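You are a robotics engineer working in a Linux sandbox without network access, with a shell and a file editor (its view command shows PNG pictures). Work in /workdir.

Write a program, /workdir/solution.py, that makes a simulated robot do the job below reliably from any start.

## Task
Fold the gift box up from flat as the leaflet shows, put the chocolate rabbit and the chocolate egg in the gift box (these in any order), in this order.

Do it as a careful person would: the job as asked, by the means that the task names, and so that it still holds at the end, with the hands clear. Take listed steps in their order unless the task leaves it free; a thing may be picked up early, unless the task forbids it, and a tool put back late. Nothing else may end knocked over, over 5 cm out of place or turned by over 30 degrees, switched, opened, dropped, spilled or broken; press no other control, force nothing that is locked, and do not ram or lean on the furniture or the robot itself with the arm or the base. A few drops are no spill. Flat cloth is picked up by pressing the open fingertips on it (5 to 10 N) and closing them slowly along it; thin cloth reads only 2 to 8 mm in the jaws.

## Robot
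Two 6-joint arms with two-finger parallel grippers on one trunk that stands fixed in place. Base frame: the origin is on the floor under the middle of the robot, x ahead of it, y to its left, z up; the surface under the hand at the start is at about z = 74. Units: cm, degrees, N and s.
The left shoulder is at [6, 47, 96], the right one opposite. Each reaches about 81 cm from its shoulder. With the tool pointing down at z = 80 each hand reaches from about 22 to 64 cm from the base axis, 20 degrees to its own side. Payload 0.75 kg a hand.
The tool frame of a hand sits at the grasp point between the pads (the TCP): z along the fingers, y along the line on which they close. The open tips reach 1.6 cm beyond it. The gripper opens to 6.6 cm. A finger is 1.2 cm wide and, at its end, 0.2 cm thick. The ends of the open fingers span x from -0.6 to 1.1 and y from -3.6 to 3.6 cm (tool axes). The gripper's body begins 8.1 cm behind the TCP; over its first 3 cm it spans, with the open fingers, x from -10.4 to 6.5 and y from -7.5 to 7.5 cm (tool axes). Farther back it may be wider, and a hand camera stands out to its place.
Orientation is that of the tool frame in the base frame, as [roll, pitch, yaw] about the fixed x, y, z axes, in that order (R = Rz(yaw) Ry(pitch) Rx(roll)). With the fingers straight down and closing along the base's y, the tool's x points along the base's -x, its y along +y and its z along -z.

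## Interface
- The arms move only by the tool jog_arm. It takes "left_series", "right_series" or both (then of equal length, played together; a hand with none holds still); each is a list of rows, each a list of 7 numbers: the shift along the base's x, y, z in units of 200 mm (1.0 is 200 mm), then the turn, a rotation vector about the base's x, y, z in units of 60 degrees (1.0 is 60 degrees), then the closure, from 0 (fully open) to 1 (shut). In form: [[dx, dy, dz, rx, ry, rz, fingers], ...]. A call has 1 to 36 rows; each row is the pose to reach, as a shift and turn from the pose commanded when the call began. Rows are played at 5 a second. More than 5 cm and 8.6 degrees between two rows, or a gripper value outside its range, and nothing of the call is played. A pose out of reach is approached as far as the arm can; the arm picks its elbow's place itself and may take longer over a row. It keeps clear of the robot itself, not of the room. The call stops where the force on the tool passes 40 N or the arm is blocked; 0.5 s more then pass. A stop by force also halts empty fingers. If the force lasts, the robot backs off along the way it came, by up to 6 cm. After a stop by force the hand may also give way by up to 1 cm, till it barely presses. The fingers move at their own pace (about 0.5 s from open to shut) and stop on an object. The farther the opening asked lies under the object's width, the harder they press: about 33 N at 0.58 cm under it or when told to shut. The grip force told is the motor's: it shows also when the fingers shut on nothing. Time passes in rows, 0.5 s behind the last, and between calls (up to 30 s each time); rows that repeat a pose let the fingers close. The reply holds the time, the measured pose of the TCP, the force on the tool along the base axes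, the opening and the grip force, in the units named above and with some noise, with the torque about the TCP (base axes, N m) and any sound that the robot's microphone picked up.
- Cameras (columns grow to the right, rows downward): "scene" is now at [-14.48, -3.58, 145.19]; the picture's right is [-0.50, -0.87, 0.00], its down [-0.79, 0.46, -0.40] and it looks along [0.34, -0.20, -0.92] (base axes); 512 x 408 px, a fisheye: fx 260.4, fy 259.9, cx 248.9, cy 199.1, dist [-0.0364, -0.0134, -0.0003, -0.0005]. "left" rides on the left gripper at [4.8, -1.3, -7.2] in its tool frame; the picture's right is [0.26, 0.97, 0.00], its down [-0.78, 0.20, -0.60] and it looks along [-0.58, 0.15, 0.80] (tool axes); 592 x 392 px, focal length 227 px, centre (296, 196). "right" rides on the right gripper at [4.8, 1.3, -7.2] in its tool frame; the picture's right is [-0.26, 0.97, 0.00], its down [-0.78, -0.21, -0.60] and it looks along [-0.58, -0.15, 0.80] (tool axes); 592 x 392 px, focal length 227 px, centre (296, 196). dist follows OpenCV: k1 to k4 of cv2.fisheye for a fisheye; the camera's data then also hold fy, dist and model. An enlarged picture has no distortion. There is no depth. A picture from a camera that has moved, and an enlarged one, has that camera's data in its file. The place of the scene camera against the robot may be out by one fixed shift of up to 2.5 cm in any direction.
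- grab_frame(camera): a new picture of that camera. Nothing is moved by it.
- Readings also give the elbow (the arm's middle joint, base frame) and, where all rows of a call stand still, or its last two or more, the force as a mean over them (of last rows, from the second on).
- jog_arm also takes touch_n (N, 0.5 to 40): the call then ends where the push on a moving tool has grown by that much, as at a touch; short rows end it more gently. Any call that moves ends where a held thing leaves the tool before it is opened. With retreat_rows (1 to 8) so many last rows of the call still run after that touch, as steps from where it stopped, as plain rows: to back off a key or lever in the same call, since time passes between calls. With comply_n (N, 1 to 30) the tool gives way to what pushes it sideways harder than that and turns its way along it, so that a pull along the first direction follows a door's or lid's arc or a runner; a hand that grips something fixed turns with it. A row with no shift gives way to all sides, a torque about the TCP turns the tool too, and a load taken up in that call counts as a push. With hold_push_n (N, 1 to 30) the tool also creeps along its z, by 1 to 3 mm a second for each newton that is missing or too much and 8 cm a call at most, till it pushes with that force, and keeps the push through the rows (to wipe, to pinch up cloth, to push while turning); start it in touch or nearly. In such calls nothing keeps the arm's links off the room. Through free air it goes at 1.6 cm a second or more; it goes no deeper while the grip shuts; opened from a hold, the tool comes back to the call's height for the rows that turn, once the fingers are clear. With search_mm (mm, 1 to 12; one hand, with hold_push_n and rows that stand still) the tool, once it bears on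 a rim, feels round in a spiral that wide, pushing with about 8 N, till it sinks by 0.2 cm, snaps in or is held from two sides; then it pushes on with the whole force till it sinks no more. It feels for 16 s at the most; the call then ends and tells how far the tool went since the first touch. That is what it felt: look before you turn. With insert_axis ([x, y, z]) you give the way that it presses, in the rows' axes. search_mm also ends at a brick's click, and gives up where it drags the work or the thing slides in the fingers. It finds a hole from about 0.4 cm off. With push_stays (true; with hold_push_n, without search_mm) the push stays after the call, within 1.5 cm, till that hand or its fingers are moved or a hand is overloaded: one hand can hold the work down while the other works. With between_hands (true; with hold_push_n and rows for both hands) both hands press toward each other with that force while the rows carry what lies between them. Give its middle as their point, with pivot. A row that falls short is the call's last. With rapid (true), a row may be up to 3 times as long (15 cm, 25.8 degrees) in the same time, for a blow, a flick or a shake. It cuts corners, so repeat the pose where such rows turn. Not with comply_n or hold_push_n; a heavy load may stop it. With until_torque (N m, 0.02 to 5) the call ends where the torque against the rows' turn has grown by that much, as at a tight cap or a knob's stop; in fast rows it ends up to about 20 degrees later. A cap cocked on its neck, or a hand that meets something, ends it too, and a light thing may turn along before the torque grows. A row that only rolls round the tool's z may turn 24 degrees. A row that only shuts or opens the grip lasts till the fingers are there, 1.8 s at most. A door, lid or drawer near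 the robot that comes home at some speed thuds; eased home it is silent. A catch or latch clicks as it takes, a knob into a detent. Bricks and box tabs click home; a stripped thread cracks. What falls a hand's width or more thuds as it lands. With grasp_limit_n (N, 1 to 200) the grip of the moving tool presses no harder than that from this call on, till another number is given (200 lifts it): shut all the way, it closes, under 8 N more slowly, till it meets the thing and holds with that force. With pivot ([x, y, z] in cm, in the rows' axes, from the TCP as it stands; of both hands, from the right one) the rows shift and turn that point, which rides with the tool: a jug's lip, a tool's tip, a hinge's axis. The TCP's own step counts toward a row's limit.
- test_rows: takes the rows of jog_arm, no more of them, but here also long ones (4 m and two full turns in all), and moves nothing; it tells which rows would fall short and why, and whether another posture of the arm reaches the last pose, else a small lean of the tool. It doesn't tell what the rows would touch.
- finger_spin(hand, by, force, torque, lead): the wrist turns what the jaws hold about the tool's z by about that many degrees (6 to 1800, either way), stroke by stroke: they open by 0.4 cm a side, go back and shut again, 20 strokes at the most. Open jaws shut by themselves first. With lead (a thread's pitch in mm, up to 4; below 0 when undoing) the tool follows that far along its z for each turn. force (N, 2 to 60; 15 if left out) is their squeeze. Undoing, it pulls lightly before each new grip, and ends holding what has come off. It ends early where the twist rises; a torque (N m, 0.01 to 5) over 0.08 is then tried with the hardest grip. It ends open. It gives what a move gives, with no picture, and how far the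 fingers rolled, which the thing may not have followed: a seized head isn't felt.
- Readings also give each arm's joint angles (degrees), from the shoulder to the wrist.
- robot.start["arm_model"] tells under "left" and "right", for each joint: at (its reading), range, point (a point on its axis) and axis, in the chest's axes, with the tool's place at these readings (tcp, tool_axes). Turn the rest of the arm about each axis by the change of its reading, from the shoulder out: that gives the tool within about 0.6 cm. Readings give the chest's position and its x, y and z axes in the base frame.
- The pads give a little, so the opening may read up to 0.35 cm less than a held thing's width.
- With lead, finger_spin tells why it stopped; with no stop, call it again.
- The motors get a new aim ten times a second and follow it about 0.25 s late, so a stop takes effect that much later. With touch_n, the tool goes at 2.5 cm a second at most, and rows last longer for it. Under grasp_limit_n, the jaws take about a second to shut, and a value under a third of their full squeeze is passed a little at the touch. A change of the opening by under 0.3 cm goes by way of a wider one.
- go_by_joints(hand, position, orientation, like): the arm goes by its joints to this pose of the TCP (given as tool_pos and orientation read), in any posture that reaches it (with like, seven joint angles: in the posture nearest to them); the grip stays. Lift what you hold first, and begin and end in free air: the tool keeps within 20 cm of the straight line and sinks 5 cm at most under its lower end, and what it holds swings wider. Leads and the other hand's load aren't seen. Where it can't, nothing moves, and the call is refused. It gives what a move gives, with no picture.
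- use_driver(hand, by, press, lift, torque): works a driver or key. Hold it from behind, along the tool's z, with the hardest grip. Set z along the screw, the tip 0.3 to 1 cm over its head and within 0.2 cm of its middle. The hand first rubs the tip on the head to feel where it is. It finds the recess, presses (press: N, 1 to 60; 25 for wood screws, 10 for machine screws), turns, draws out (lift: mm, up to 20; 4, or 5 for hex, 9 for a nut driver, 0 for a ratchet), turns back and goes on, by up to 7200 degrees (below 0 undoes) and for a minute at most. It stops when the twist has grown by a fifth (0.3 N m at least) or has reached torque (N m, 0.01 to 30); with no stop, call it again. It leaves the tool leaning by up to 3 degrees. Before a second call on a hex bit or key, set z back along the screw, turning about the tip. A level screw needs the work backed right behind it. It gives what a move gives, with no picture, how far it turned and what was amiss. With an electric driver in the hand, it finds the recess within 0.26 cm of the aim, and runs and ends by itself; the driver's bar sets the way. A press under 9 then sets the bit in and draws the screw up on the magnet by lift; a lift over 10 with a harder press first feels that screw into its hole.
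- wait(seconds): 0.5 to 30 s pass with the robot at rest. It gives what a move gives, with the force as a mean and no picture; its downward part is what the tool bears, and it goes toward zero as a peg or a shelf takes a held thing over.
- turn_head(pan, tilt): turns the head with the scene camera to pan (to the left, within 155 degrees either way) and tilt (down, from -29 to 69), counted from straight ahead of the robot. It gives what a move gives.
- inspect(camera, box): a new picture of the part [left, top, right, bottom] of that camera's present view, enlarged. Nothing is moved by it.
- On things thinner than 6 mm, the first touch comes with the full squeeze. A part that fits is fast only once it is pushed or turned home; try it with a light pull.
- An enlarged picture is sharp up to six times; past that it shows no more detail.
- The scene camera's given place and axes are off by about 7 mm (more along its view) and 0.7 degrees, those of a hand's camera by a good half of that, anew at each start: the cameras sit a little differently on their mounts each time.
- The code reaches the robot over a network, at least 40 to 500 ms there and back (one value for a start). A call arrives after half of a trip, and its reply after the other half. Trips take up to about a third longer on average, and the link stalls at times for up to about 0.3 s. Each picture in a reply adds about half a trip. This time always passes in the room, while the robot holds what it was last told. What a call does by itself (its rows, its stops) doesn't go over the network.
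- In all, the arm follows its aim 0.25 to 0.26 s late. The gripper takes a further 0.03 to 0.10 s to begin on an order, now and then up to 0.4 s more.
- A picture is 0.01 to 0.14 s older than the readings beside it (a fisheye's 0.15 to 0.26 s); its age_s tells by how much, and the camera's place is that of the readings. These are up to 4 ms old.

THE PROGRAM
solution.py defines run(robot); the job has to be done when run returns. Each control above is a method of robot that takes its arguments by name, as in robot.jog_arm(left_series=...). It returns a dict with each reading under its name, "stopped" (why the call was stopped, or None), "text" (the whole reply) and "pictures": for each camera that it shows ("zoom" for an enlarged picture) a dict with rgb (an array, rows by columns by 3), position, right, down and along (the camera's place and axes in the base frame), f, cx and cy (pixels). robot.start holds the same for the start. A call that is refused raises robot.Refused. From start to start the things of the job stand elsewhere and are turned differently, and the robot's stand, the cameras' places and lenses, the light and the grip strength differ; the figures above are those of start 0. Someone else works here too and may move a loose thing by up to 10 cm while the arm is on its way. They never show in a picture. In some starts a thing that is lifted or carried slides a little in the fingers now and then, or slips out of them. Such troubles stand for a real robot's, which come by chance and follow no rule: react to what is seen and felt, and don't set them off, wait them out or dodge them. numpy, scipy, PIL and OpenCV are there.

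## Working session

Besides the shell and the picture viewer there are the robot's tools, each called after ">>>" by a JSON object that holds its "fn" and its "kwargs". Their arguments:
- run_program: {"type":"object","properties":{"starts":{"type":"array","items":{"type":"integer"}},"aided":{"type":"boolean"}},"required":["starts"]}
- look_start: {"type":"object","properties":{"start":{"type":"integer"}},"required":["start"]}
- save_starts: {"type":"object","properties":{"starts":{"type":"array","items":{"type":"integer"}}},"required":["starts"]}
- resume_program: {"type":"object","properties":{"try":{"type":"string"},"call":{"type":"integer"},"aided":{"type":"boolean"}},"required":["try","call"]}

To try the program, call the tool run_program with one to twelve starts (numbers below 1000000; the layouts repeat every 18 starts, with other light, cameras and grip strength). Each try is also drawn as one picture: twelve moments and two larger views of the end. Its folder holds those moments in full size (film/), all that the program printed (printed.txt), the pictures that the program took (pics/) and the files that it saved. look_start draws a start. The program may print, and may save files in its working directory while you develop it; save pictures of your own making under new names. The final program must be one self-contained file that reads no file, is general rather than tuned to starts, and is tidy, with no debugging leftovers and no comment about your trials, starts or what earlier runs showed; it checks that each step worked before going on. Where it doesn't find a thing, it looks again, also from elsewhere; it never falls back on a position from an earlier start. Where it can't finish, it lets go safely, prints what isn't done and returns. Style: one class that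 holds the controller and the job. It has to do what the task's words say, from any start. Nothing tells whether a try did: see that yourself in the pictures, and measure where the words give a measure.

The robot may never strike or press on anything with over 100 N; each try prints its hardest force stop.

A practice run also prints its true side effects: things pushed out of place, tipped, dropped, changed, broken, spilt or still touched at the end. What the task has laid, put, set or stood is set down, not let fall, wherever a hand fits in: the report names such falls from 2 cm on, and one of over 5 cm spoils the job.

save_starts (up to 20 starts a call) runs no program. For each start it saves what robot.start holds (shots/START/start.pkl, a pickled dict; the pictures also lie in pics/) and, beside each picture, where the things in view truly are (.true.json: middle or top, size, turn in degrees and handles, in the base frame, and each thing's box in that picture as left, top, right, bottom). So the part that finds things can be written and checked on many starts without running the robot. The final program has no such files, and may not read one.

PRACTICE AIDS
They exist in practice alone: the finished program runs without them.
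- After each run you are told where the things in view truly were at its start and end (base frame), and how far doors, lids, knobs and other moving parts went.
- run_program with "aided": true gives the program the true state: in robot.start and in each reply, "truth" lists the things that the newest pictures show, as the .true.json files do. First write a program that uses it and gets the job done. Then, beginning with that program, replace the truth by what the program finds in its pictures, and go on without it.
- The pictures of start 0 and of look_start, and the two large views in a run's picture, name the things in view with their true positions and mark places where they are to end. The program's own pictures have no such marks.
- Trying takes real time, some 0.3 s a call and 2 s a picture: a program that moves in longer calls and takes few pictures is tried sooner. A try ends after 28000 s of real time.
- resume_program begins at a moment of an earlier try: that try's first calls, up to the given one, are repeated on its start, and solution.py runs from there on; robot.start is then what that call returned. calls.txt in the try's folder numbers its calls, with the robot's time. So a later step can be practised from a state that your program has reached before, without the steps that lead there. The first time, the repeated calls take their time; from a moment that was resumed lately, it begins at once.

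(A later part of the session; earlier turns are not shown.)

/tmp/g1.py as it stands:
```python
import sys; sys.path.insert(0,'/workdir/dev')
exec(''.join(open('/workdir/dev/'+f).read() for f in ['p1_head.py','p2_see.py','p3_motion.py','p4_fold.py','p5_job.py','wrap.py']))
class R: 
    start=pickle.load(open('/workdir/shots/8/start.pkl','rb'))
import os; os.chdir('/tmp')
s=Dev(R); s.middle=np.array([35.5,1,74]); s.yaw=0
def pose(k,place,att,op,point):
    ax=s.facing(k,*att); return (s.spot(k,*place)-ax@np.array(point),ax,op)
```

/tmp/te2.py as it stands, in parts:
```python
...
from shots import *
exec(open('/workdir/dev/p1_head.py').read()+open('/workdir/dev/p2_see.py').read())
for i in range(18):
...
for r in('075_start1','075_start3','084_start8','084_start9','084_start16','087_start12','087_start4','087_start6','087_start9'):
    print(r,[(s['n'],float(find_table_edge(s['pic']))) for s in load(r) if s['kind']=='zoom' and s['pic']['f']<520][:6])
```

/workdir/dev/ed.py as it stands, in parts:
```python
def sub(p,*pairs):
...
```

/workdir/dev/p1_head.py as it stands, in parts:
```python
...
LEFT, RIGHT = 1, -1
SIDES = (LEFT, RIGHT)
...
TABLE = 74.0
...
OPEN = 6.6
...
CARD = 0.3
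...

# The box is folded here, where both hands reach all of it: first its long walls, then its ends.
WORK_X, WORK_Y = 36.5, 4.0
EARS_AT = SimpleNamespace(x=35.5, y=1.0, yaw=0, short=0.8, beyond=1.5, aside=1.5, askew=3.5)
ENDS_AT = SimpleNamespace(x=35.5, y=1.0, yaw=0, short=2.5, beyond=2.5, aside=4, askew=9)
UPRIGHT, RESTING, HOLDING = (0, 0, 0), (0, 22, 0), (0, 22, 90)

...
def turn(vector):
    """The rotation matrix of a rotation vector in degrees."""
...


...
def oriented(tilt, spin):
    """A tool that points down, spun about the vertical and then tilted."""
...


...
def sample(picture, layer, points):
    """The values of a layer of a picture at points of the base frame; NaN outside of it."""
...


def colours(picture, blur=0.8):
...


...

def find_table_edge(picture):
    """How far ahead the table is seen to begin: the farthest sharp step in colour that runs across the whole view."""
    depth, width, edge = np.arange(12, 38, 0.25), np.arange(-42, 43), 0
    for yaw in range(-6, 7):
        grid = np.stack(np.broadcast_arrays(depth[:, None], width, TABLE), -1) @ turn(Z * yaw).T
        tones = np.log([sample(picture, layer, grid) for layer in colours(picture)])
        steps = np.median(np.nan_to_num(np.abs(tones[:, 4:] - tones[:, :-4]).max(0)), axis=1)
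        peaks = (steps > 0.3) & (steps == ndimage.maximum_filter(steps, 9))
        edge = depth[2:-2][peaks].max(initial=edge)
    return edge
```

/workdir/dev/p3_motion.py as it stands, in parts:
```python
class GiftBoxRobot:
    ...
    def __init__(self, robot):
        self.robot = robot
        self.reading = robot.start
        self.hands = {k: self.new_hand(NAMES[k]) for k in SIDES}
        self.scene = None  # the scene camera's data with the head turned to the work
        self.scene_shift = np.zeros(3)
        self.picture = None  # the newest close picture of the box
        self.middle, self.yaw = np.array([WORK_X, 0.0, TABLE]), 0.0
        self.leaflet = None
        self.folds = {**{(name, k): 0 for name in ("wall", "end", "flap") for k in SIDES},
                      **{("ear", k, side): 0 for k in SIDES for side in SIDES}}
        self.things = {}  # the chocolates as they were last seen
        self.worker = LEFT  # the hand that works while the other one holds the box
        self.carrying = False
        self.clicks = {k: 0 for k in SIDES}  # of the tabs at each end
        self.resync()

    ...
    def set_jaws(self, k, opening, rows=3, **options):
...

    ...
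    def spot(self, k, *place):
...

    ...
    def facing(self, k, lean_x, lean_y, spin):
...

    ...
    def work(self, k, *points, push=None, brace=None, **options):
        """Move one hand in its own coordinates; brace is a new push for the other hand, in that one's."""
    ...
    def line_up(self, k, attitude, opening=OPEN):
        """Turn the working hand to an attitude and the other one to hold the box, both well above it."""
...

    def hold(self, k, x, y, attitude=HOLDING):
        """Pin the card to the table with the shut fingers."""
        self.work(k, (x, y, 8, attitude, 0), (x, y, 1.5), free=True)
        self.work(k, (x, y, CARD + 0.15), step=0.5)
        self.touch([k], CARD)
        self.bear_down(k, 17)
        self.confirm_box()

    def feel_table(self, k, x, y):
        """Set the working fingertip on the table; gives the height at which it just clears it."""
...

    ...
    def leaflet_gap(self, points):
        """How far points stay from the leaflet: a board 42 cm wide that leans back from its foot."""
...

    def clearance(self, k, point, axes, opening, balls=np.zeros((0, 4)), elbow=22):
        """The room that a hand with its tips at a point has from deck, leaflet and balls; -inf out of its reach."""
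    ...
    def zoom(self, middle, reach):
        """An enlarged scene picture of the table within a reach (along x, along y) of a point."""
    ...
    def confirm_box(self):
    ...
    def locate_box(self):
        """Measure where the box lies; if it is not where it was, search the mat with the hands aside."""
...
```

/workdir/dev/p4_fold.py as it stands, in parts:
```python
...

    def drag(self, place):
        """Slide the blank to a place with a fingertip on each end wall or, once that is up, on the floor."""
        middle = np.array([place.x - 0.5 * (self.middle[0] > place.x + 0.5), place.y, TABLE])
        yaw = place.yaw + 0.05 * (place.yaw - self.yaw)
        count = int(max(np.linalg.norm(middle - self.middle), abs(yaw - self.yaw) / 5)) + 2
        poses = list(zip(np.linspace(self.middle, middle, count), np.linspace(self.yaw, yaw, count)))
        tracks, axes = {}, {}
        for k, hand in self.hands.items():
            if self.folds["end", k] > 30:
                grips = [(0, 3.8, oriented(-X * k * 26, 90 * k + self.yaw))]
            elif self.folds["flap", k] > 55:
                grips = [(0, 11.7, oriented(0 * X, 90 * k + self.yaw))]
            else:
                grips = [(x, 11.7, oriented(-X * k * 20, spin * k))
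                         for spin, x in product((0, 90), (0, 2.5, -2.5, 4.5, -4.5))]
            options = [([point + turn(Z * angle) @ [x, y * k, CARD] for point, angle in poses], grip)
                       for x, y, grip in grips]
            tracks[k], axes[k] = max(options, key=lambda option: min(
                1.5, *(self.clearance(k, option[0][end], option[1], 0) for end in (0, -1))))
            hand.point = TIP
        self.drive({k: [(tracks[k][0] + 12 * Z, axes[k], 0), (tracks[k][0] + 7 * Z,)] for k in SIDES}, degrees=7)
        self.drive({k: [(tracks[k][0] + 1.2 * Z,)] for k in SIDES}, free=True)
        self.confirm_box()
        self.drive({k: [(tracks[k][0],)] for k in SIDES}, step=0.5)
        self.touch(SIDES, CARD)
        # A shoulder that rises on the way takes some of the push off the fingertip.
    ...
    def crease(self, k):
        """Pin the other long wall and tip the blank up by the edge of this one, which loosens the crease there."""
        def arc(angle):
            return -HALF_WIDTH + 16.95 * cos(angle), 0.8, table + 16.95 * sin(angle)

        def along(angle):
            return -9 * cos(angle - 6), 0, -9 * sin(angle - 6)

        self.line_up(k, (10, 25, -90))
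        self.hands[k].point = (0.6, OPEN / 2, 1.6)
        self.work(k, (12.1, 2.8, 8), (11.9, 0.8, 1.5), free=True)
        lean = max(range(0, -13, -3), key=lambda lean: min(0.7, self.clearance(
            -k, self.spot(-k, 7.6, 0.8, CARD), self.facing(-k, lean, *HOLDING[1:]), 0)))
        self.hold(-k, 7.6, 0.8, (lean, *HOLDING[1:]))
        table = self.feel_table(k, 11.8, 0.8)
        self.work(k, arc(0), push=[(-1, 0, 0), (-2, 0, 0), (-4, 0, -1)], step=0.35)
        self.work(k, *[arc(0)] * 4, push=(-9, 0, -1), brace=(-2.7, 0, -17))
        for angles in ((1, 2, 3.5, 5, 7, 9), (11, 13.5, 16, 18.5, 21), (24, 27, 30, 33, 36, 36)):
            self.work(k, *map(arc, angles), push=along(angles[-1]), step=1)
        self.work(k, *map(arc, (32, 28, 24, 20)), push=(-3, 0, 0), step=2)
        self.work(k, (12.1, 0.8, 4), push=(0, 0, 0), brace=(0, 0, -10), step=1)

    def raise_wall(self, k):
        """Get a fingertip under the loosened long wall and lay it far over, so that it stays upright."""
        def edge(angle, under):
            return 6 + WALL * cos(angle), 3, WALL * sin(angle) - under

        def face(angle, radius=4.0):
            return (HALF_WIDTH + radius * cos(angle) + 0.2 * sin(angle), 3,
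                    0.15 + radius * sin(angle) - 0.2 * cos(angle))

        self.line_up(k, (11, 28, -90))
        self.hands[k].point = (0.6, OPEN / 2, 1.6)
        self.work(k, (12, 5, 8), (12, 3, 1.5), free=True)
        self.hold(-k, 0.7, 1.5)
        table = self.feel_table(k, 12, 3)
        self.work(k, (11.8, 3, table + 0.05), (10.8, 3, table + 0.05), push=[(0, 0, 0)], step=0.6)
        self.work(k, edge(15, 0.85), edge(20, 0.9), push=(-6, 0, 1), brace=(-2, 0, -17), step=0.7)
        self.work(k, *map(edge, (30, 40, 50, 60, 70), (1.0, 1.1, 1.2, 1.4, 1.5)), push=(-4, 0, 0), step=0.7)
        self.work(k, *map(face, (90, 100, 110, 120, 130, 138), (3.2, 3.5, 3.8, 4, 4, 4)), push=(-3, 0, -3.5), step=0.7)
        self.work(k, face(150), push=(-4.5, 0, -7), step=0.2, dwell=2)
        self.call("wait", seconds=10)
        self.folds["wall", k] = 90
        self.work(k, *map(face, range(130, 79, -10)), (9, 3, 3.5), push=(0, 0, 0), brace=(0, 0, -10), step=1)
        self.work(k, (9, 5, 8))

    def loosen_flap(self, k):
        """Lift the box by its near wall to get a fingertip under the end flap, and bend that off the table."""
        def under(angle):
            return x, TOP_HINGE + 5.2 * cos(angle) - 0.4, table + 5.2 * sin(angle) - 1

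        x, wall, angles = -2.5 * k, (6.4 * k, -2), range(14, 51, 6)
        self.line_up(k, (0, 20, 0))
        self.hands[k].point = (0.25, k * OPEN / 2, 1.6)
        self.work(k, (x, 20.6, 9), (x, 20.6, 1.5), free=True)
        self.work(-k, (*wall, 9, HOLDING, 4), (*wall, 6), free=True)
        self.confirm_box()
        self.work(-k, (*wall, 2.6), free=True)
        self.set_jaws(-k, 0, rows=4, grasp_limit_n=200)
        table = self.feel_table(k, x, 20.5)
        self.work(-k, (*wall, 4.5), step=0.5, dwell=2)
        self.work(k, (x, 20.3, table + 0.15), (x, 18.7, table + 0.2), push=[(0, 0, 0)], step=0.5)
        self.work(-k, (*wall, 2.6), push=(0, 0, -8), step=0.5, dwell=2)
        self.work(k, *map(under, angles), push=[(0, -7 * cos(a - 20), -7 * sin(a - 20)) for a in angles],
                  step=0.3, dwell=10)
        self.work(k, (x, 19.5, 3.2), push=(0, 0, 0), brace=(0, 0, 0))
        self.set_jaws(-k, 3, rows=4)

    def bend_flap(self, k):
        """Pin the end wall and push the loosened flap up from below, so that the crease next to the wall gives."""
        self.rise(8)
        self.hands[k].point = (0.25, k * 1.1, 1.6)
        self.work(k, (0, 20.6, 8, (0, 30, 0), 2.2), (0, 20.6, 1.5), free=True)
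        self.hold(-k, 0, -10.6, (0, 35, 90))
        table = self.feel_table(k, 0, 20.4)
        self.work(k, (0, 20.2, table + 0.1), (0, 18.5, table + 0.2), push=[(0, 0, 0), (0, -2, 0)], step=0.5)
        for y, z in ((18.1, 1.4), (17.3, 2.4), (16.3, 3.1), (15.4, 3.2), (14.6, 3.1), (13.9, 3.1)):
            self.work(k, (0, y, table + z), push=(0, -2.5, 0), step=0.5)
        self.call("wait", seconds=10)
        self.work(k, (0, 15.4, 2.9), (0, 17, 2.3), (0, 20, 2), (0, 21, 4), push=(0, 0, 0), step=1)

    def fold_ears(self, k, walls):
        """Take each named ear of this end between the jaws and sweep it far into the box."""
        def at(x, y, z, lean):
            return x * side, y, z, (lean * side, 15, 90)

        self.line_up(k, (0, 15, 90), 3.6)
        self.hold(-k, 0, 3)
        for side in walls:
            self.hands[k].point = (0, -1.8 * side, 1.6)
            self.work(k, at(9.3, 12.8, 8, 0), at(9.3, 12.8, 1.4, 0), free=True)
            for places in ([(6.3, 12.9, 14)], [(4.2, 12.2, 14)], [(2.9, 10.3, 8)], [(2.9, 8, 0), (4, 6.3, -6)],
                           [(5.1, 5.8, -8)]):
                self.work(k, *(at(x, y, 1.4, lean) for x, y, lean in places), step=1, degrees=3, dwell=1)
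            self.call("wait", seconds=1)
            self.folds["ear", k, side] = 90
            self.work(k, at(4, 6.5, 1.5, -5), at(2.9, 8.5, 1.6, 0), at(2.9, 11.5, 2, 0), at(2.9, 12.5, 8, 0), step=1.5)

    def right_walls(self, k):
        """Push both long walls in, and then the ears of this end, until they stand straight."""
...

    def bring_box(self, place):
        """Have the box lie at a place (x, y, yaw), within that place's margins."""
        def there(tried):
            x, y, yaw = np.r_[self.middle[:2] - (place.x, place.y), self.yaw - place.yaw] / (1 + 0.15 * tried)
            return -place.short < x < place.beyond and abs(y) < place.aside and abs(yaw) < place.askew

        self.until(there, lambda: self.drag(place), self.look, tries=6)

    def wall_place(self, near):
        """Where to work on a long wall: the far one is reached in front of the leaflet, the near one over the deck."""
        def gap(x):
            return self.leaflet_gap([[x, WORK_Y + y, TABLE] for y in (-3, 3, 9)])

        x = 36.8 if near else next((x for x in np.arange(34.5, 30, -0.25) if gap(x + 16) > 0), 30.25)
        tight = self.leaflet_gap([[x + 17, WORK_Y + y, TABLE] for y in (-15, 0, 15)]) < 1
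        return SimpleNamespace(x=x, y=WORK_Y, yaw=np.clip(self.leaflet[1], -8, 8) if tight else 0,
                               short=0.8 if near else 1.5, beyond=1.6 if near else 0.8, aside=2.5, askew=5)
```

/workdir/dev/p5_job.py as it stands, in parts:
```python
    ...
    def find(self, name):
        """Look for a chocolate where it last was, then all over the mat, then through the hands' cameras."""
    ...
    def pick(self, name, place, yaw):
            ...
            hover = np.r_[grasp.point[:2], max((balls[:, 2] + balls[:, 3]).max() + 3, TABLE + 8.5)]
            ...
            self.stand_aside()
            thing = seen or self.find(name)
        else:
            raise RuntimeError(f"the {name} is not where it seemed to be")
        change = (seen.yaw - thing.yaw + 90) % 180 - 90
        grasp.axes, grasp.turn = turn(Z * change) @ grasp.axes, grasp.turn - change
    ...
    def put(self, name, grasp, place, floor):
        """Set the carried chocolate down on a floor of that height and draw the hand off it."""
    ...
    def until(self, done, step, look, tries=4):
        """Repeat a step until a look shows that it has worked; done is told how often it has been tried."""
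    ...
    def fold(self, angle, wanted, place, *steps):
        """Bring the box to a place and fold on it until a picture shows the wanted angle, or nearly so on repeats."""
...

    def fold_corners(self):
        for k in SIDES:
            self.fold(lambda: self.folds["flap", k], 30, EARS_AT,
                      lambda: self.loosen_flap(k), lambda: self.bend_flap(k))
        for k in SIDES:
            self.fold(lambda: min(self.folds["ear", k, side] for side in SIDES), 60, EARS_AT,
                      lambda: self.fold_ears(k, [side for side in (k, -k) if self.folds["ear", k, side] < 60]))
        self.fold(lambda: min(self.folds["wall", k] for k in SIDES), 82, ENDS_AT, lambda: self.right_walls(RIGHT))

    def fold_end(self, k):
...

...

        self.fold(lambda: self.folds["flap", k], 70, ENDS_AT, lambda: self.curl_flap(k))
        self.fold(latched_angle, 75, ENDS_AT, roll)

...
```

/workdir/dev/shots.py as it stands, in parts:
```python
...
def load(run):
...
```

```bash
cd /workdir/dev; python3 - <<'E'
from ed import *
put('p1_head.py','find_table_edge','''
def find_table_edge(picture):
    """How far ahead the table begins, by the farthest sharp step in colour across the view; 0 if the deck hides it."""
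    depth, width, steps = np.arange(18, 38, 0.25), np.arange(-42, 43), 0
    for yaw in range(-6, 7):
        grid = np.stack(np.broadcast_arrays(depth[:, None], width, TABLE), -1) @ turn(Z * yaw).T
        tones = np.log([sample(picture, layer, grid) for layer in colours(picture)])
        step = np.nan_to_num(np.abs(tones[:, 4:] - tones[:, :-4]).max(0))
        steps = np.maximum(steps, np.percentile(step, 35, axis=1))
    edges = depth[2:-2][(steps > 0.3) & (steps == ndimage.maximum_filter(steps, 17))]
    return edges[edges > 25.3].max(initial=0)
''')
sub('p1_head.py','''EARS_AT = SimpleNamespace(x=35.5, y=1.0, yaw=0, short=0.8, beyond=1.5, aside=1.5, askew=3.5)
ENDS_AT = SimpleNamespace(x=35.5, y=1.0, yaw=0, short=2.5, beyond=2.5, aside=4, askew=9)
''','','''# The box is folded here, where both hands reach all of it: first its long walls, then its ends.
WORK_X, WORK_Y = 36.5, 4.0
''','''WORK_X, WORK_Y = 36.5, 4.0  # the box is folded about here, where both hands reach all of it
''')
sub('p3_motion.py','self.leaflet = None','self.leaflet, self.table_edge = None, 0',
'''    def hold(self, k, x, y''','''    def best_attitude(self, k, place, attitudes, opening):
        """The first of some attitudes in which the hand has room at a place, or else the one with the most."""
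        return max(attitudes, key=lambda attitude: min(0.7, self.clearance(
            k, self.spot(k, *place), self.facing(k, *attitude), opening)))

    def hold(self, k, x, y''')
sub('p4_fold.py','''        self.line_up(k, (10, 25, -90))
''','''        self.line_up(k, self.best_attitude(k, (8.8, 0.8, 1), [(lean, 25, -90) for lean in (10, 8, 6)], OPEN))
''','''        lean = max(range(0, -13, -3), key=lambda lean: min(0.7, self.clearance(
            -k, self.spot(-k, 7.6, 0.8, CARD), self.facing(-k, lean, *HOLDING[1:]), 0)))
        self.hold(-k, 7.6, 0.8, (lean, *HOLDING[1:]))
''','''        self.hold(-k, 7.6, 0.8, self.best_attitude(
            -k, (7.6, 0.8, CARD), [(lean, *HOLDING[1:]) for lean in range(0, -13, -3)], 0))
''','''        self.line_up(k, (11, 28, -90))
''','''        self.line_up(k, self.best_attitude(k, (8.8, 3, 1), [(lean, 28, -90) for lean in (11, 9, 7)], OPEN))
''','''((18.1, 1.4), (17.3, 2.4), (16.3, 3.1), (15.4, 3.2), (14.6, 3.1), (13.9, 3.1))''','''((18.1, 1.4), (17.3, 2.4), (16.3, 3.1), (15.4, 3.2), (14.4, 3.1))''',
'''        self.hold(-k, 0, 3)
        for side in walls:
''','''        self.hold(-k, 0, 3)
        if self.folds["flap", k] > 40:  # the ears' tips would catch on so steep a flap
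            self.work(k, (0, 14.5, 7), (0, 15.5, 3.5), (0, 17.8, 1.3), (0, 15.5, 3.5), (0, 14, 8), step=1.2)
        for side in walls:
''')
put('p4_fold.py','loosen_flap','''
    def loosen_flap(self, k):
        """Lift the box by its near wall to get a fingertip under the end flap, and bend that off the table."""
        x, wall = -2.5 * k, (6.4 * k, -2)
        self.line_up(k, (0, 20, 0))
        self.hands[k].point = (0.25, k * OPEN / 2, 1.6)
        self.work(k, (x, 20.6, 9), (x, 20.6, 1.5), free=True)
        self.work(-k, (*wall, 9, HOLDING, 4), (*wall, 6), free=True)
        self.confirm_box()
        self.work(-k, (*wall, 2.6), free=True)
        self.set_jaws(-k, 0, rows=4, grasp_limit_n=200)
        table = self.feel_table(k, x, 20.5)
        self.work(-k, (*wall, 4.5), step=0.5, dwell=2)
        self.work(k, (x, 20.3, table + 0.15), (x, 18.7, table + 0.2), push=[(0, 0, 0)], step=0.5)
        self.work(-k, (*wall, 2.6), push=(0, 0, -10), step=0.5, dwell=2)
        self.work(k, *((x, y, table + z) for y, z in ((18.2, 0.5), (17.6, 0.9), (17, 1.3), (16.4, 1.7))),
                  push=[(0, -3, 0), (0, -6, 0)], brace=(0, -4, -10), step=0.3, dwell=10)
        self.work(k, (x, 18, 2), (x, 19.5, 3.2), push=(0, 0, 0), brace=(0, 0, 0))
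        self.set_jaws(-k, 3, rows=4)
''')
put('p4_fold.py','bring_box','''
    def bring_box(self, place):
        """Have the box lie at a place: within its margins of a pose (x, y, yaw)."""
        def there(tried):
            return np.all(np.abs(np.r_[self.middle[:2], self.yaw] - place.pose) < place.margins * (1 + 0.15 * tried))

        self.until(there, lambda: self.drag(*place.pose), self.look, tries=6)
''')
sub('p4_fold.py','def drag(self, place):','def drag(self, x, y, yaw):','''        middle = np.array([place.x - 0.5 * (self.middle[0] > place.x + 0.5), place.y, TABLE])
        yaw = place.yaw + 0.05 * (place.yaw - self.yaw)
''','''        middle, yaw = np.array([x - 0.5 * (self.middle[0] > x + 0.5), y, TABLE]), yaw + 0.05 * (yaw - self.yaw)
''','''                grips = [(x, 11.7, oriented(-X * k * 20, spin * k))
                         for spin, x in product((0, 90), (0, 2.5, -2.5, 4.5, -4.5))]
            options = [([point + turn(Z * angle) @ [x, y * k, CARD] for point, angle in poses], grip)
                       for x, y, grip in grips]
''','''                grips = [(across, 11.7, oriented(-X * k * 20, spin * k))
                         for spin, across in product((0, 90), (0, 2.5, -2.5, 4.5, -4.5))]
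            options = [([point + turn(Z * angle) @ [across, along * k, CARD] for point, angle in poses], grip)
                       for across, along, grip in grips]
''')
put('p4_fold.py','wall_place','''
    def wall_place(self, near):
        """Where to work on the near or the far long wall, with room between deck, table edge and leaflet."""
        def leaflet_foot(*offsets):
            return next((x for x in np.arange(40, 70, 0.25)
                         if self.leaflet_gap([[x, WORK_Y + y, TABLE] for y in offsets]) < 0), 70)

        if near:
            least = max(35.3, self.table_edge + 12.3)
            most = np.clip(leaflet_foot(0) - 12, least + 1, least + 2.2)
        else:
            most = max(np.clip(leaflet_foot(-3, 3, 9) - 15.4, 31, 35.3), self.table_edge + 10.3)
            least = max(most - 2.3, self.table_edge + 8.3)
        yaw = np.clip(self.leaflet[1], -8, 8) if leaflet_foot(-15, 0, 15) < most + 17 else 0
        return SimpleNamespace(pose=((least + most) / 2, WORK_Y + 2.5 * bool(self.table_edge), yaw),
                               margins=np.array([(most - least) / 2, 2.5, 4]))

    def end_place(self, *margins):
        """Where to work on the ends."""
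        return SimpleNamespace(pose=(max(35.8, self.table_edge + 8), 1, 0), margins=np.array(margins))
''')
sub('p5_job.py','''    def fold_corners(self):
        for k in SIDES:
            self.fold(lambda: self.folds["flap", k], 30, EARS_AT,
                      lambda: self.loosen_flap(k), lambda: self.bend_flap(k))
''','''    def fold_corners(self):
        place = self.end_place(1.2, 1.7, 4)
        for k in SIDES:
            self.fold(lambda: self.folds["flap", k], 25, place, lambda: self.loosen_flap(k), lambda: self.bend_flap(k))
''','60, EARS_AT,','60, place,','''82, ENDS_AT, lambda: self.right_walls(RIGHT))''','''82, self.end_place(2.5, 4, 9),
                  lambda: self.right_walls(RIGHT))''','''        self.fold(lambda: self.folds["flap", k], 70, ENDS_AT,''','''        place = self.end_place(2.5, 4, 9)
        self.fold(lambda: self.folds["flap", k], 70, place,''','75, ENDS_AT,','75, place,',
'''            self.find(name)
        self.locate_box()
''','''            self.find(name)
        self.table_edge = find_table_edge(self.zoom((30, 0), (12, 44)))
        self.locate_box()
''')
E
cd ..; sed -i 's/for s in load(r) if/for s in load(r) if s["n"]>20 and/' /tmp/te2.py; python3 /tmp/te2.py; dev/mk.sh e14; cat > /tmp/g4.py <<'E'
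exec(open('/tmp/g1.py').read())
for r in('087_start12','087_start4','084_start16','087_start6','087_start9','075_start1'):
    st=pickle.load(open(f'/workdir/runs/{r}/states.pkl','rb')); d=pickle.loads(st[max(k for k in st if k<=60)])
    s.leaflet=d['leaflet']; s.table_edge={'087_start6':27.5,'087_start9':28}.get(r,0)
    print(r,s.leaflet,[(np.array(p.pose),p.margins) for p in (s.wall_place(False),s.wall_place(True))])
E
python3 /tmp/g4.py
```

```text
0 [0.0, 0.0, 0.0]; 1 [0.0, 0.0, 0.0]; 2 [0.0, 0.0, 0.0]; 3 [0.0, 0.0, 0.0]; 4 [0.0, 0.0, 0.0]; 5 [0.0, 0.0, 0.0]; 6 [28.75, 27.25, 28.0]; 7 [0.0, 0.0, 0.0]; 8 [0.0, 0.0, 0.0]; 9 [28.0, 26.5, 28.75]; 10 [0.0, 0.0, 0.0]; 11 [0.0, 0.0, 0.0]; 12 [0.0, 0.0, 0.0]; 13 [0.0, 0.0, 0.0]; 14 [0.0, 0.0, 0.0]; 15 [0.0, 0.0, 0.0]; 16 [0.0, 0.0, 0.0]; 17 [0.0, 0.0, 0.0]; 075_start1 [(33, 0.0), (106, 0.0), (151, 0.0), (185, 0.0), (209, 0.0), (244, 0.0)]
075_start3 [(33, 0.0), (97, 0.0), (150, 0.0), (174, 0.0), (209, 0.0), (238, 0.0)]
084_start8 [(33, 0.0), (97, 0.0), (113, 0.0), (136, 0.0), (160, 0.0), (206, 0.0)]
084_start9 []
084_start16 [(33, 0.0), (86, 0.0), (120, 0.0), (144, 0.0), (179, 0.0), (230, 0.0)]
087_start12 [(33, 0.0), (109, 0.0), (143, 0.0), (167, 0.0), (213, 0.0), (263, 0.0)]
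087_start4 [(33, 0.0), (123, 0.0), (157, 0.0), (180, 0.0), (203, 0.0), (232, 0.0)]
087_start6 [(33, 27.5), (97, 26.5), (120, 26.5), (143, 26.5), (172, 0.0), (195, 26.5)]
087_start9 [(33, 28.0), (94, 0.0), (128, 27.75), (151, 27.5), (180, 27.25), (203, 27.5)]
087_start12 (array([48.2,  5. , 74. ]), np.float64(8.0)) [(array([30.7,  4. ,  8. ]), array([1.2, 2.5, 4. ])), (array([35.9,  4. ,  8. ]), array([0.6, 2.5, 4. ]))]
087_start4 (array([48.1, -0.4, 74. ]), np.float64(-2.0)) [(array([31.7,  4. , -2. ]), array([1.2, 2.5, 4. ])), (array([35.8,  4. , -2. ]), array([0.5, 2.5, 4. ]))]
084_start16 (array([52.8,  4.8, 74. ]), np.float64(16.0)) [(array([34.,  4.,  8.]), array([1.1, 2.5, 4. ])), (array([36.4,  4. ,  8. ]), array([1.1, 2.5, 4. ]))]
087_start6 (array([67.2,  6.9, 74. ]), np.float64(5.0)) [(array([36.8,  6.5,  0. ]), array([1. , 2.5, 4. ])), (array([40.9,  6.5,  0. ]), array([1.1, 2.5, 4. ]))]
087_start9 (array([67. , -6.3, 74. ]), np.float64(4.0)) [(array([37.3,  6.5,  0. ]), array([1. , 2.5, 4. ])), (array([41.4,  6.5,  0. ]), array([1.1, 2.5, 4. ]))]
075_start1 (array([57.3, -6.5, 74. ]), np.float64(-4.0)) [(array([34.1,  4. ,  0. ]), array([1.1, 2.5, 4. ])), (array([36.4,  4. ,  0. ]), array([1.1, 2.5, 4. ]))]
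```

>>> {"fn": "run_program", "kwargs": {"starts": [6,12,2,13], "aided": true}}

```text
start 6: the program ran to its end; ended at 1435 s after 759 calls; force stops 1, the hardest at 43 N; side effects: none; picture: runs/088_start6/film.png
truly, at the start (base frame, cm): gift box middle [45.7, -3.2, 74.1], turned -76.0 degrees; chocolate rabbit middle [53.3, 25.8, 77.9], turned 38.0 degrees; gift box inside top [46.1, -3.1, 74.3], turned -76.0 degrees; chocolate egg middle [43.3, -30.4, 75.5], turned -151.0 degrees; gift box left front ear middle [34.8, 6.2, 74.1], turned to 0.0 degrees (shut 90.0, open 0.0); gift box left inner wall middle [41.7, 13.5, 74.1], turned to 0.0 degrees (shut 90.0, open 0.0); gift box left wall top middle [42.3, 10.9, 74.1], turned to 0.0 degrees (shut 90.0, open 0.0); gift box left outer wall middle [42.9, 8.2, 74.1], turned to 0.0 degrees (shut 90.0, open 0.0); gift box right front ear middle [40.3, -16.5, 74.1], turned to 0.0 degrees (shut 90.0, open 0.0); gift box front wall middle [37.4, -5.2, 74.1], turned to 0.0 degrees (shut 90.0, open 0.0); gift box left back ear middle [51.2, 10.2, 74.1], turned to 0.0 degrees (shut 90.0, open 0.0); gift box right wall top middle [49.2, -17.2, 74.1], turned to 0.0 degrees (shut 90.0, open 0.0); gift box right inner wall middle [49.8, -19.8, 74.1], turned to 0.0 degrees (shut 90.0, open 0.0); gift box right outer wall middle [48.5, -14.6, 74.1], turned to 0.0 degrees (shut 90.0, open 0.0); gift box back wall middle [54.1, -1.1, 74.1], turned to -0.0 degrees (shut 90.0, open 0.0); gift box right back ear middle [56.7, -12.5, 74.1], turned to 0.0 degrees (shut 90.0, open 0.0)
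truly, at the end (base frame, cm): gift box middle [35.3, 1.4, 74.1], turned -81.0 degrees; chocolate rabbit middle [46.0, 40.7, 77.9], turned 50.0 degrees; gift box inside top [35.7, 1.5, 74.3], turned -81.0 degrees; chocolate egg middle [43.3, -30.4, 75.5], turned -151.0 degrees; gift box right inner wall middle [37.8, -14.8, 76.4], turned to 4.1 degrees (shut 90.0, open 0.0); gift box right wall top middle [37.5, -12.8, 74.6], turned to 36.6 degrees (shut 90.0, open 0.0); gift box left inner wall middle [32.7, 17.9, 76.0], turned to -0.7 degrees (shut 90.0, open 0.0); gift box right front ear middle [29.8, -11.2, 76.2], turned to -13.6 degrees (shut 90.0, open 0.0); gift box right outer wall middle [37.1, -10.2, 74.2], turned to 2.1 degrees (shut 90.0, open 0.0); gift box right back ear middle [43.9, -9.0, 76.4], turned to -12.3 degrees (shut 90.0, open 0.0); gift box left back ear middle [39.8, 14.0, 76.4], turned to -4.4 degrees (shut 90.0, open 0.0); gift box left wall top middle [33.0, 15.7, 74.5], turned to 31.7 degrees (shut 90.0, open 0.0); gift box left outer wall middle [33.4, 13.0, 74.2], turned to 2.1 degrees (shut 90.0, open 0.0); gift box left front ear middle [26.0, 11.7, 76.1], turned to -16.1 degrees (shut 90.0, open 0.0); gift box front wall middle [28.5, 0.3, 76.5], turned to 73.6 degrees (shut 90.0, open 0.0); gift box back wall middle [41.5, 2.4, 76.6], turned to 86.9 degrees (shut 90.0, open 0.0)
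truly, parts that move: gift box left front ear turns from 90 (shut) to 0 (open) degrees: 0 at the start, -37.4 to 0.1 on the way, -16.1 at the end; gift box left inner wall turns from 90 (shut) to 0 (open) degrees: 0 at the start, -1.5 to 13.6 on the way, -0.7 at the end; gift box left wall top turns from 90 (shut) to 0 (open) degrees: 0 at the start, 0 to 86.9 on the way, 31.7 at the end; gift box left outer wall turns from 90 (shut) to 0 (open) degrees: 0 at the start, -0.1 to 17 on the way, 2.1 at the end; gift box right front ear turns from 90 (shut) to 0 (open) degrees: 0 at the start, -37.4 to 0.2 on the way, -13.6 at the end; gift box front wall turns from 90 (shut) to 0 (open) degrees: 0 at the start, 0 to 148.9 on the way, 73.6 at the end; gift box left back ear turns from 90 (shut) to 0 (open) degrees: 0 at the start, -27.9 to 1.7 on the way, -4.4 at the end; gift box right wall top turns from 90 (shut) to 0 (open) degrees: 0 at the start, 0 to 74.6 on the way, 36.6 at the end
trying again: stopped in row 9 (left hand): the force on the tool passed its limit at 43 N (the readings are from after the stop); the commanded pose is now the measured one
Could not fold the ears in: it did not work in 4 tries.
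Could not fold the ears in: it did not work in 4 tries.
Could not fold the ears in: it did not work in 4 tries.
Not done: fold the ears in; fold and latch the left end; fold and latch the right end; put the egg into the box; put the rabbit into the box.

start 12: the program ran to its end; ended at 1163 s after 599 calls; force stops 0; side effects: none; picture: runs/088_start12/film.png
truly, at the start (base frame, cm): gift box middle [31.0, -7.8, 74.1], turned 45.0 degrees; chocolate rabbit middle [37.8, 23.1, 77.9], turned -14.0 degrees; gift box inside top [30.8, -7.6, 74.3], turned 45.0 degrees; chocolate egg middle [22.0, -33.0, 75.5], turned -137.0 degrees; gift box right back ear middle [33.4, 6.4, 74.1], turned to 0.0 degrees (shut 90.0, open 0.0); gift box right wall top middle [41.3, 2.4, 74.1], turned to 0.0 degrees (shut 90.0, open 0.0); gift box right outer wall middle [39.4, 0.5, 74.1], turned to 0.0 degrees (shut 90.0, open 0.0); gift box right inner wall middle [43.2, 4.3, 74.1], turned to 0.0 degrees (shut 90.0, open 0.0); gift box left front ear middle [28.7, -22.1, 74.1], turned to 0.0 degrees (shut 90.0, open 0.0); gift box front wall middle [37.1, -13.9, 74.1], turned to 0.0 degrees (shut 90.0, open 0.0); leaflet middle [58.1, 6.2, 87.3], turned -82.0 degrees; gift box back wall middle [25.0, -1.8, 74.1], turned to 0.0 degrees (shut 90.0, open 0.0); gift box right front ear middle [45.3, -5.6, 74.1], turned to 0.0 degrees (shut 90.0, open 0.0); gift box left outer wall middle [22.7, -16.1, 74.1], turned to 0.0 degrees (shut 90.0, open 0.0); gift box left inner wall middle [18.9, -20.0, 74.1], turned to 0.0 degrees (shut 90.0, open 0.0); glue stick middle [66.8, -53.5, 78.8], turned -70.0 degrees
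truly, at the end (base frame, cm): gift box middle [37.2, 4.5, 74.1], turned 102.0 degrees; chocolate rabbit middle [35.6, 41.0, 77.9], turned -14.0 degrees; gift box inside top [36.8, 4.4, 74.3], turned 102.0 degrees; chocolate egg middle [36.2, -32.0, 75.5], turned -134.0 degrees; gift box right inner wall middle [33.5, 21.3, 74.3], turned to -0.0 degrees (shut 90.0, open 0.0); gift box left inner wall middle [40.9, -12.3, 74.2], turned to -0.0 degrees (shut 90.0, open 0.0); gift box right wall top middle [34.1, 18.7, 74.2], turned to 0.3 degrees (shut 90.0, open 0.0); gift box left wall top middle [40.3, -9.6, 74.2], turned to 0.3 degrees (shut 90.0, open 0.0); gift box right front ear middle [42.8, 17.7, 74.7], turned to 0.0 degrees (shut 90.0, open 0.0); gift box right outer wall middle [34.7, 16.0, 74.2], turned to 0.7 degrees (shut 90.0, open 0.0); gift box left back ear middle [31.5, -8.7, 74.2], turned to 0.2 degrees (shut 90.0, open 0.0); gift box left outer wall middle [39.7, -7.0, 74.2], turned to 0.3 degrees (shut 90.0, open 0.0); gift box left front ear middle [47.8, -5.1, 74.7], turned to 0.1 degrees (shut 90.0, open 0.0); gift box right back ear middle [26.4, 14.1, 74.2], turned to 0.5 degrees (shut 90.0, open 0.0); gift box front wall middle [45.5, 6.3, 74.8], turned to 15.1 degrees (shut 90.0, open 0.0); gift box back wall middle [28.8, 2.7, 74.2], turned to 0.0 degrees (shut 90.0, open 0.0)
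truly, parts that move: gift box right back ear turns from 90 (shut) to 0 (open) degrees: 0 at the start, 0 to 0.5 on the way, 0.5 at the end; gift box right wall top turns from 90 (shut) to 0 (open) degrees: 0 at the start, 0 to 0.6 on the way, 0.3 at the end; gift box right outer wall turns from 90 (shut) to 0 (open) degrees: 0 at the start, -0.1 to 2.2 on the way, 0.7 at the end; gift box right inner wall turns from 90 (shut) to 0 (open) degrees: 0 at the start, 0 to 0 on the way, -0 at the end; gift box left front ear turns from 90 (shut) to 0 (open) degrees: 0 at the start, 0 to 0.3 on the way, 0.1 at the end; gift box front wall turns from 90 (shut) to 0 (open) degrees: 0 at the start, 0 to 37.1 on the way, 15.1 at the end; gift box back wall turns from 90 (shut) to 0 (open) degrees: 0 at the start, -0.1 to 4.8 on the way, 0 at the end; gift box right front ear turns from 90 (shut) to 0 (open) degrees: 0 at the start, 0 to 0.1 on the way, 0 at the end
trying again: a hand fell short of its pose
Could not raise the long walls: it did not work in 4 tries.
Could not raise the long walls: it did not work in 4 tries.
Could not raise the long walls: it did not work in 4 tries.
Not done: raise the long walls; fold the ears in; fold and latch the left end; fold and latch the right end; put the egg into the box; put the rabbit into the box.

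start 2: the program ran to its end; ended at 1182 s after 603 calls; force stops 2, the hardest at 40 N; side effects: none; picture: runs/088_start2/film.png
truly, at the start (base frame, cm): gift box middle [33.8, 4.1, 74.1], turned 114.0 degrees; chocolate rabbit middle [46.3, 24.8, 77.9], turned -32.0 degrees; gift box inside top [33.4, 4.0, 74.3], turned 114.0 degrees; chocolate egg middle [31.7, -37.2, 75.5], turned -152.0 degrees; gift box right front ear middle [36.7, 18.3, 74.1], turned to 0.0 degrees (shut 90.0, open 0.0); gift box left inner wall middle [40.8, -11.5, 74.1], turned to 0.0 degrees (shut 90.0, open 0.0); gift box front wall middle [41.6, 7.7, 74.1], turned to 0.0 degrees (shut 90.0, open 0.0); gift box left wall top middle [39.7, -9.1, 74.1], turned to 0.0 degrees (shut 90.0, open 0.0); gift box left outer wall middle [38.6, -6.6, 74.1], turned to 0.0 degrees (shut 90.0, open 0.0); gift box left back ear middle [30.9, -10.0, 74.1], turned to 0.0 degrees (shut 90.0, open 0.0); gift box right outer wall middle [29.0, 14.9, 74.1], turned to 0.0 degrees (shut 90.0, open 0.0); gift box right wall top middle [27.9, 17.4, 74.1], turned to 0.0 degrees (shut 90.0, open 0.0); gift box right inner wall middle [26.8, 19.8, 74.1], turned to 0.0 degrees (shut 90.0, open 0.0); gift box left front ear middle [46.3, -3.1, 74.1], turned to 0.0 degrees (shut 90.0, open 0.0); gift box right back ear middle [21.3, 11.3, 74.1], turned to 0.0 degrees (shut 90.0, open 0.0); gift box back wall middle [26.0, 0.6, 74.1], turned to 0.0 degrees (shut 90.0, open 0.0)
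truly, at the end (base frame, cm): gift box middle [35.1, 1.4, 74.1], turned 101.0 degrees; chocolate rabbit middle [46.6, 46.6, 77.9], turned -28.0 degrees; gift box inside top [34.7, 1.3, 74.3], turned 101.0 degrees; chocolate egg middle [31.7, -37.2, 75.5], turned -152.0 degrees; gift box left inner wall middle [38.5, -15.4, 75.0], turned to 0.4 degrees (shut 90.0, open 0.0); gift box left wall top middle [37.9, -12.8, 74.7], turned to 0.8 degrees (shut 90.0, open 0.0); gift box left back ear middle [30.3, -11.3, 76.4], turned to -19.9 degrees (shut 90.0, open 0.0); gift box right inner wall middle [32.0, 17.4, 76.6], turned to 5.3 degrees (shut 90.0, open 0.0); gift box left outer wall middle [37.4, -10.1, 74.4], turned to 5.6 degrees (shut 90.0, open 0.0); gift box left front ear middle [44.3, -8.6, 76.4], turned to -17.2 degrees (shut 90.0, open 0.0); gift box right front ear middle [39.2, 14.1, 76.4], turned to -6.1 degrees (shut 90.0, open 0.0); gift box right wall top middle [32.3, 15.5, 74.7], turned to 36.0 degrees (shut 90.0, open 0.0); gift box right outer wall middle [32.8, 12.9, 74.3], turned to 4.0 degrees (shut 90.0, open 0.0); gift box right back ear middle [25.8, 11.2, 76.4], turned to -21.5 degrees (shut 90.0, open 0.0); gift box back wall middle [29.0, 0.2, 76.6], turned to 86.6 degrees (shut 90.0, open 0.0); gift box front wall middle [41.2, 2.6, 76.6], turned to 88.3 degrees (shut 90.0, open 0.0)
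truly, parts that move: gift box right front ear turns from 90 (shut) to 0 (open) degrees: 0 at the start, -37 to 0.8 on the way, -6.1 at the end; gift box left inner wall turns from 90 (shut) to 0 (open) degrees: 0 at the start, -0.1 to 11.1 on the way, 0.4 at the end; gift box front wall turns from 90 (shut) to 0 (open) degrees: 0 at the start, 0 to 148.8 on the way, 88.3 at the end; gift box left wall top turns from 90 (shut) to 0 (open) degrees: 0 at the start, 0 to 12.5 on the way, 0.8 at the end; gift box left outer wall turns from 90 (shut) to 0 (open) degrees: 0 at the start, -0.3 to 21.6 on the way, 5.6 at the end; gift box left back ear turns from 90 (shut) to 0 (open) degrees: 0 at the start, -43.8 to 0.2 on the way, -19.9 at the end; gift box right outer wall turns from 90 (shut) to 0 (open) degrees: 0 at the start, -0.2 to 20.1 on the way, 4 at the end; gift box right wall top turns from 90 (shut) to 0 (open) degrees: 0 at the start, 0 to 79.5 on the way, 36 at the end
trying again: stopped in row 3 (right hand): the force on the tool passed its limit at 40 N (the readings are from after the stop); the commanded pose is now the measured one
Could not fold the ears in: the box is nowhere to be seen.
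trying again: the box has moved
trying again: stopped in row 3 (right hand): the force on the tool passed its limit at 40 N (the readings are from after the stop); the commanded pose is now the measured one
Could not fold the ears in: the box is nowhere to be seen.
trying again: the box has moved
Could not fold the ears in: it did not work in 4 tries.
Not done: fold the ears in; fold and latch the left end; fold and latch the right end; put the egg into the box; put the rabbit into the box.

start 13: the program ran to its end; ended at 1393 s after 785 calls; force stops 0; side effects: none; picture: runs/088_start13/film.png
truly, at the start (base frame, cm): gift box middle [38.3, -1.2, 74.1], turned -69.0 degrees; chocolate rabbit middle [45.8, 30.7, 77.9], turned -167.0 degrees; gift box inside top [38.7, -1.0, 74.3], turned -69.0 degrees; chocolate egg middle [47.4, -25.8, 75.5], turned 107.0 degrees; gift box left back ear middle [42.0, 12.7, 74.1], turned to 0.0 degrees (shut 90.0, open 0.0); gift box left wall top middle [33.2, 12.4, 74.1], turned to 0.0 degrees (shut 90.0, open 0.0); gift box right outer wall middle [42.5, -12.2, 74.1], turned to 0.0 degrees (shut 90.0, open 0.0); gift box left inner wall middle [32.2, 14.9, 74.1], turned to 0.0 degrees (shut 90.0, open 0.0); gift box right front ear middle [34.6, -15.1, 74.1], turned to 0.0 degrees (shut 90.0, open 0.0); gift box left outer wall middle [34.1, 9.8, 74.1], turned to 0.0 degrees (shut 90.0, open 0.0); gift box right wall top middle [43.5, -14.7, 74.1], turned to 0.0 degrees (shut 90.0, open 0.0); gift box right inner wall middle [44.5, -17.2, 74.1], turned to 0.0 degrees (shut 90.0, open 0.0); gift box right back ear middle [50.4, -9.1, 74.1], turned to -0.0 degrees (shut 90.0, open 0.0); gift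 box front wall middle [30.3, -4.2, 74.1], turned to 0.0 degrees (shut 90.0, open 0.0); gift box back wall middle [46.3, 1.9, 74.1], turned to 0.0 degrees (shut 90.0, open 0.0); leaflet middle [62.2, 8.0, 87.3], turned -91.0 degrees
truly, at the end (base frame, cm): gift box middle [35.3, 1.1, 74.1], turned -83.0 degrees; chocolate rabbit middle [45.9, 40.5, 77.9], turned -166.0 degrees; gift box inside top [35.7, 1.1, 74.3], turned -83.0 degrees; chocolate egg middle [45.8, -28.7, 75.5], turned 109.0 degrees; gift box right inner wall middle [37.2, -15.4, 76.0], turned to 14.1 degrees (shut 90.0, open 0.0); gift box left inner wall middle [33.3, 17.4, 76.5], turned to 2.3 degrees (shut 90.0, open 0.0); gift box right wall top middle [37.0, -13.3, 74.3], turned to 24.8 degrees (shut 90.0, open 0.0); gift box right front ear middle [29.1, -11.3, 76.1], turned to -18.7 degrees (shut 90.0, open 0.0); gift box right outer wall middle [36.6, -10.6, 74.2], turned to 0.3 degrees (shut 90.0, open 0.0); gift box right back ear middle [43.8, -9.4, 76.4], turned to -25.5 degrees (shut 90.0, open 0.0); gift box left wall top middle [33.6, 15.4, 74.7], turned to 34.3 degrees (shut 90.0, open 0.0); gift box left back ear middle [40.4, 13.4, 76.4], turned to -8.4 degrees (shut 90.0, open 0.0); gift box left outer wall middle [33.9, 12.7, 74.3], turned to 4.4 degrees (shut 90.0, open 0.0); gift box left front ear middle [26.4, 11.6, 76.1], turned to -19.6 degrees (shut 90.0, open 0.0); gift box front wall middle [28.5, 0.3, 76.5], turned to 75.3 degrees (shut 90.0, open 0.0); gift box back wall middle [41.3, 1.8, 76.6], turned to 90.6 degrees (shut 90.0, open 0.0)
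truly, parts that move: gift box left back ear turns from 90 (shut) to 0 (open) degrees: 0 at the start, -55.1 to 1.3 on the way, -8.4 at the end; gift box left wall top turns from 90 (shut) to 0 (open) degrees: 0 at the start, 0 to 77.7 on the way, 34.3 at the end; gift box right outer wall turns from 90 (shut) to 0 (open) degrees: 0 at the start, -0.1 to 13.9 on the way, 0.3 at the end; gift box left inner wall turns from 90 (shut) to 0 (open) degrees: 0 at the start, 0 to 16 on the way, 2.3 at the end; gift box right front ear turns from 90 (shut) to 0 (open) degrees: 0 at the start, -40.3 to 0.2 on the way, -18.7 at the end; gift box left outer wall turns from 90 (shut) to 0 (open) degrees: 0 at the start, -0.1 to 22.6 on the way, 4.4 at the end; gift box right wall top turns from 90 (shut) to 0 (open) degrees: 0 at the start, 0 to 54.4 on the way, 24.8 at the end; gift box right inner wall turns from 90 (shut) to 0 (open) degrees: 0 at the start, 0 to 33.6 on the way, 14.1 at the end
Could not fold the ears in: it did not work in 4 tries.
Could not fold the ears in: it did not work in 4 tries.
Could not fold the ears in: it did not work in 4 tries.
Not done: fold the ears in; fold and latch the left end; fold and latch the right end; put the egg into the box; put the rabbit into the box.
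```

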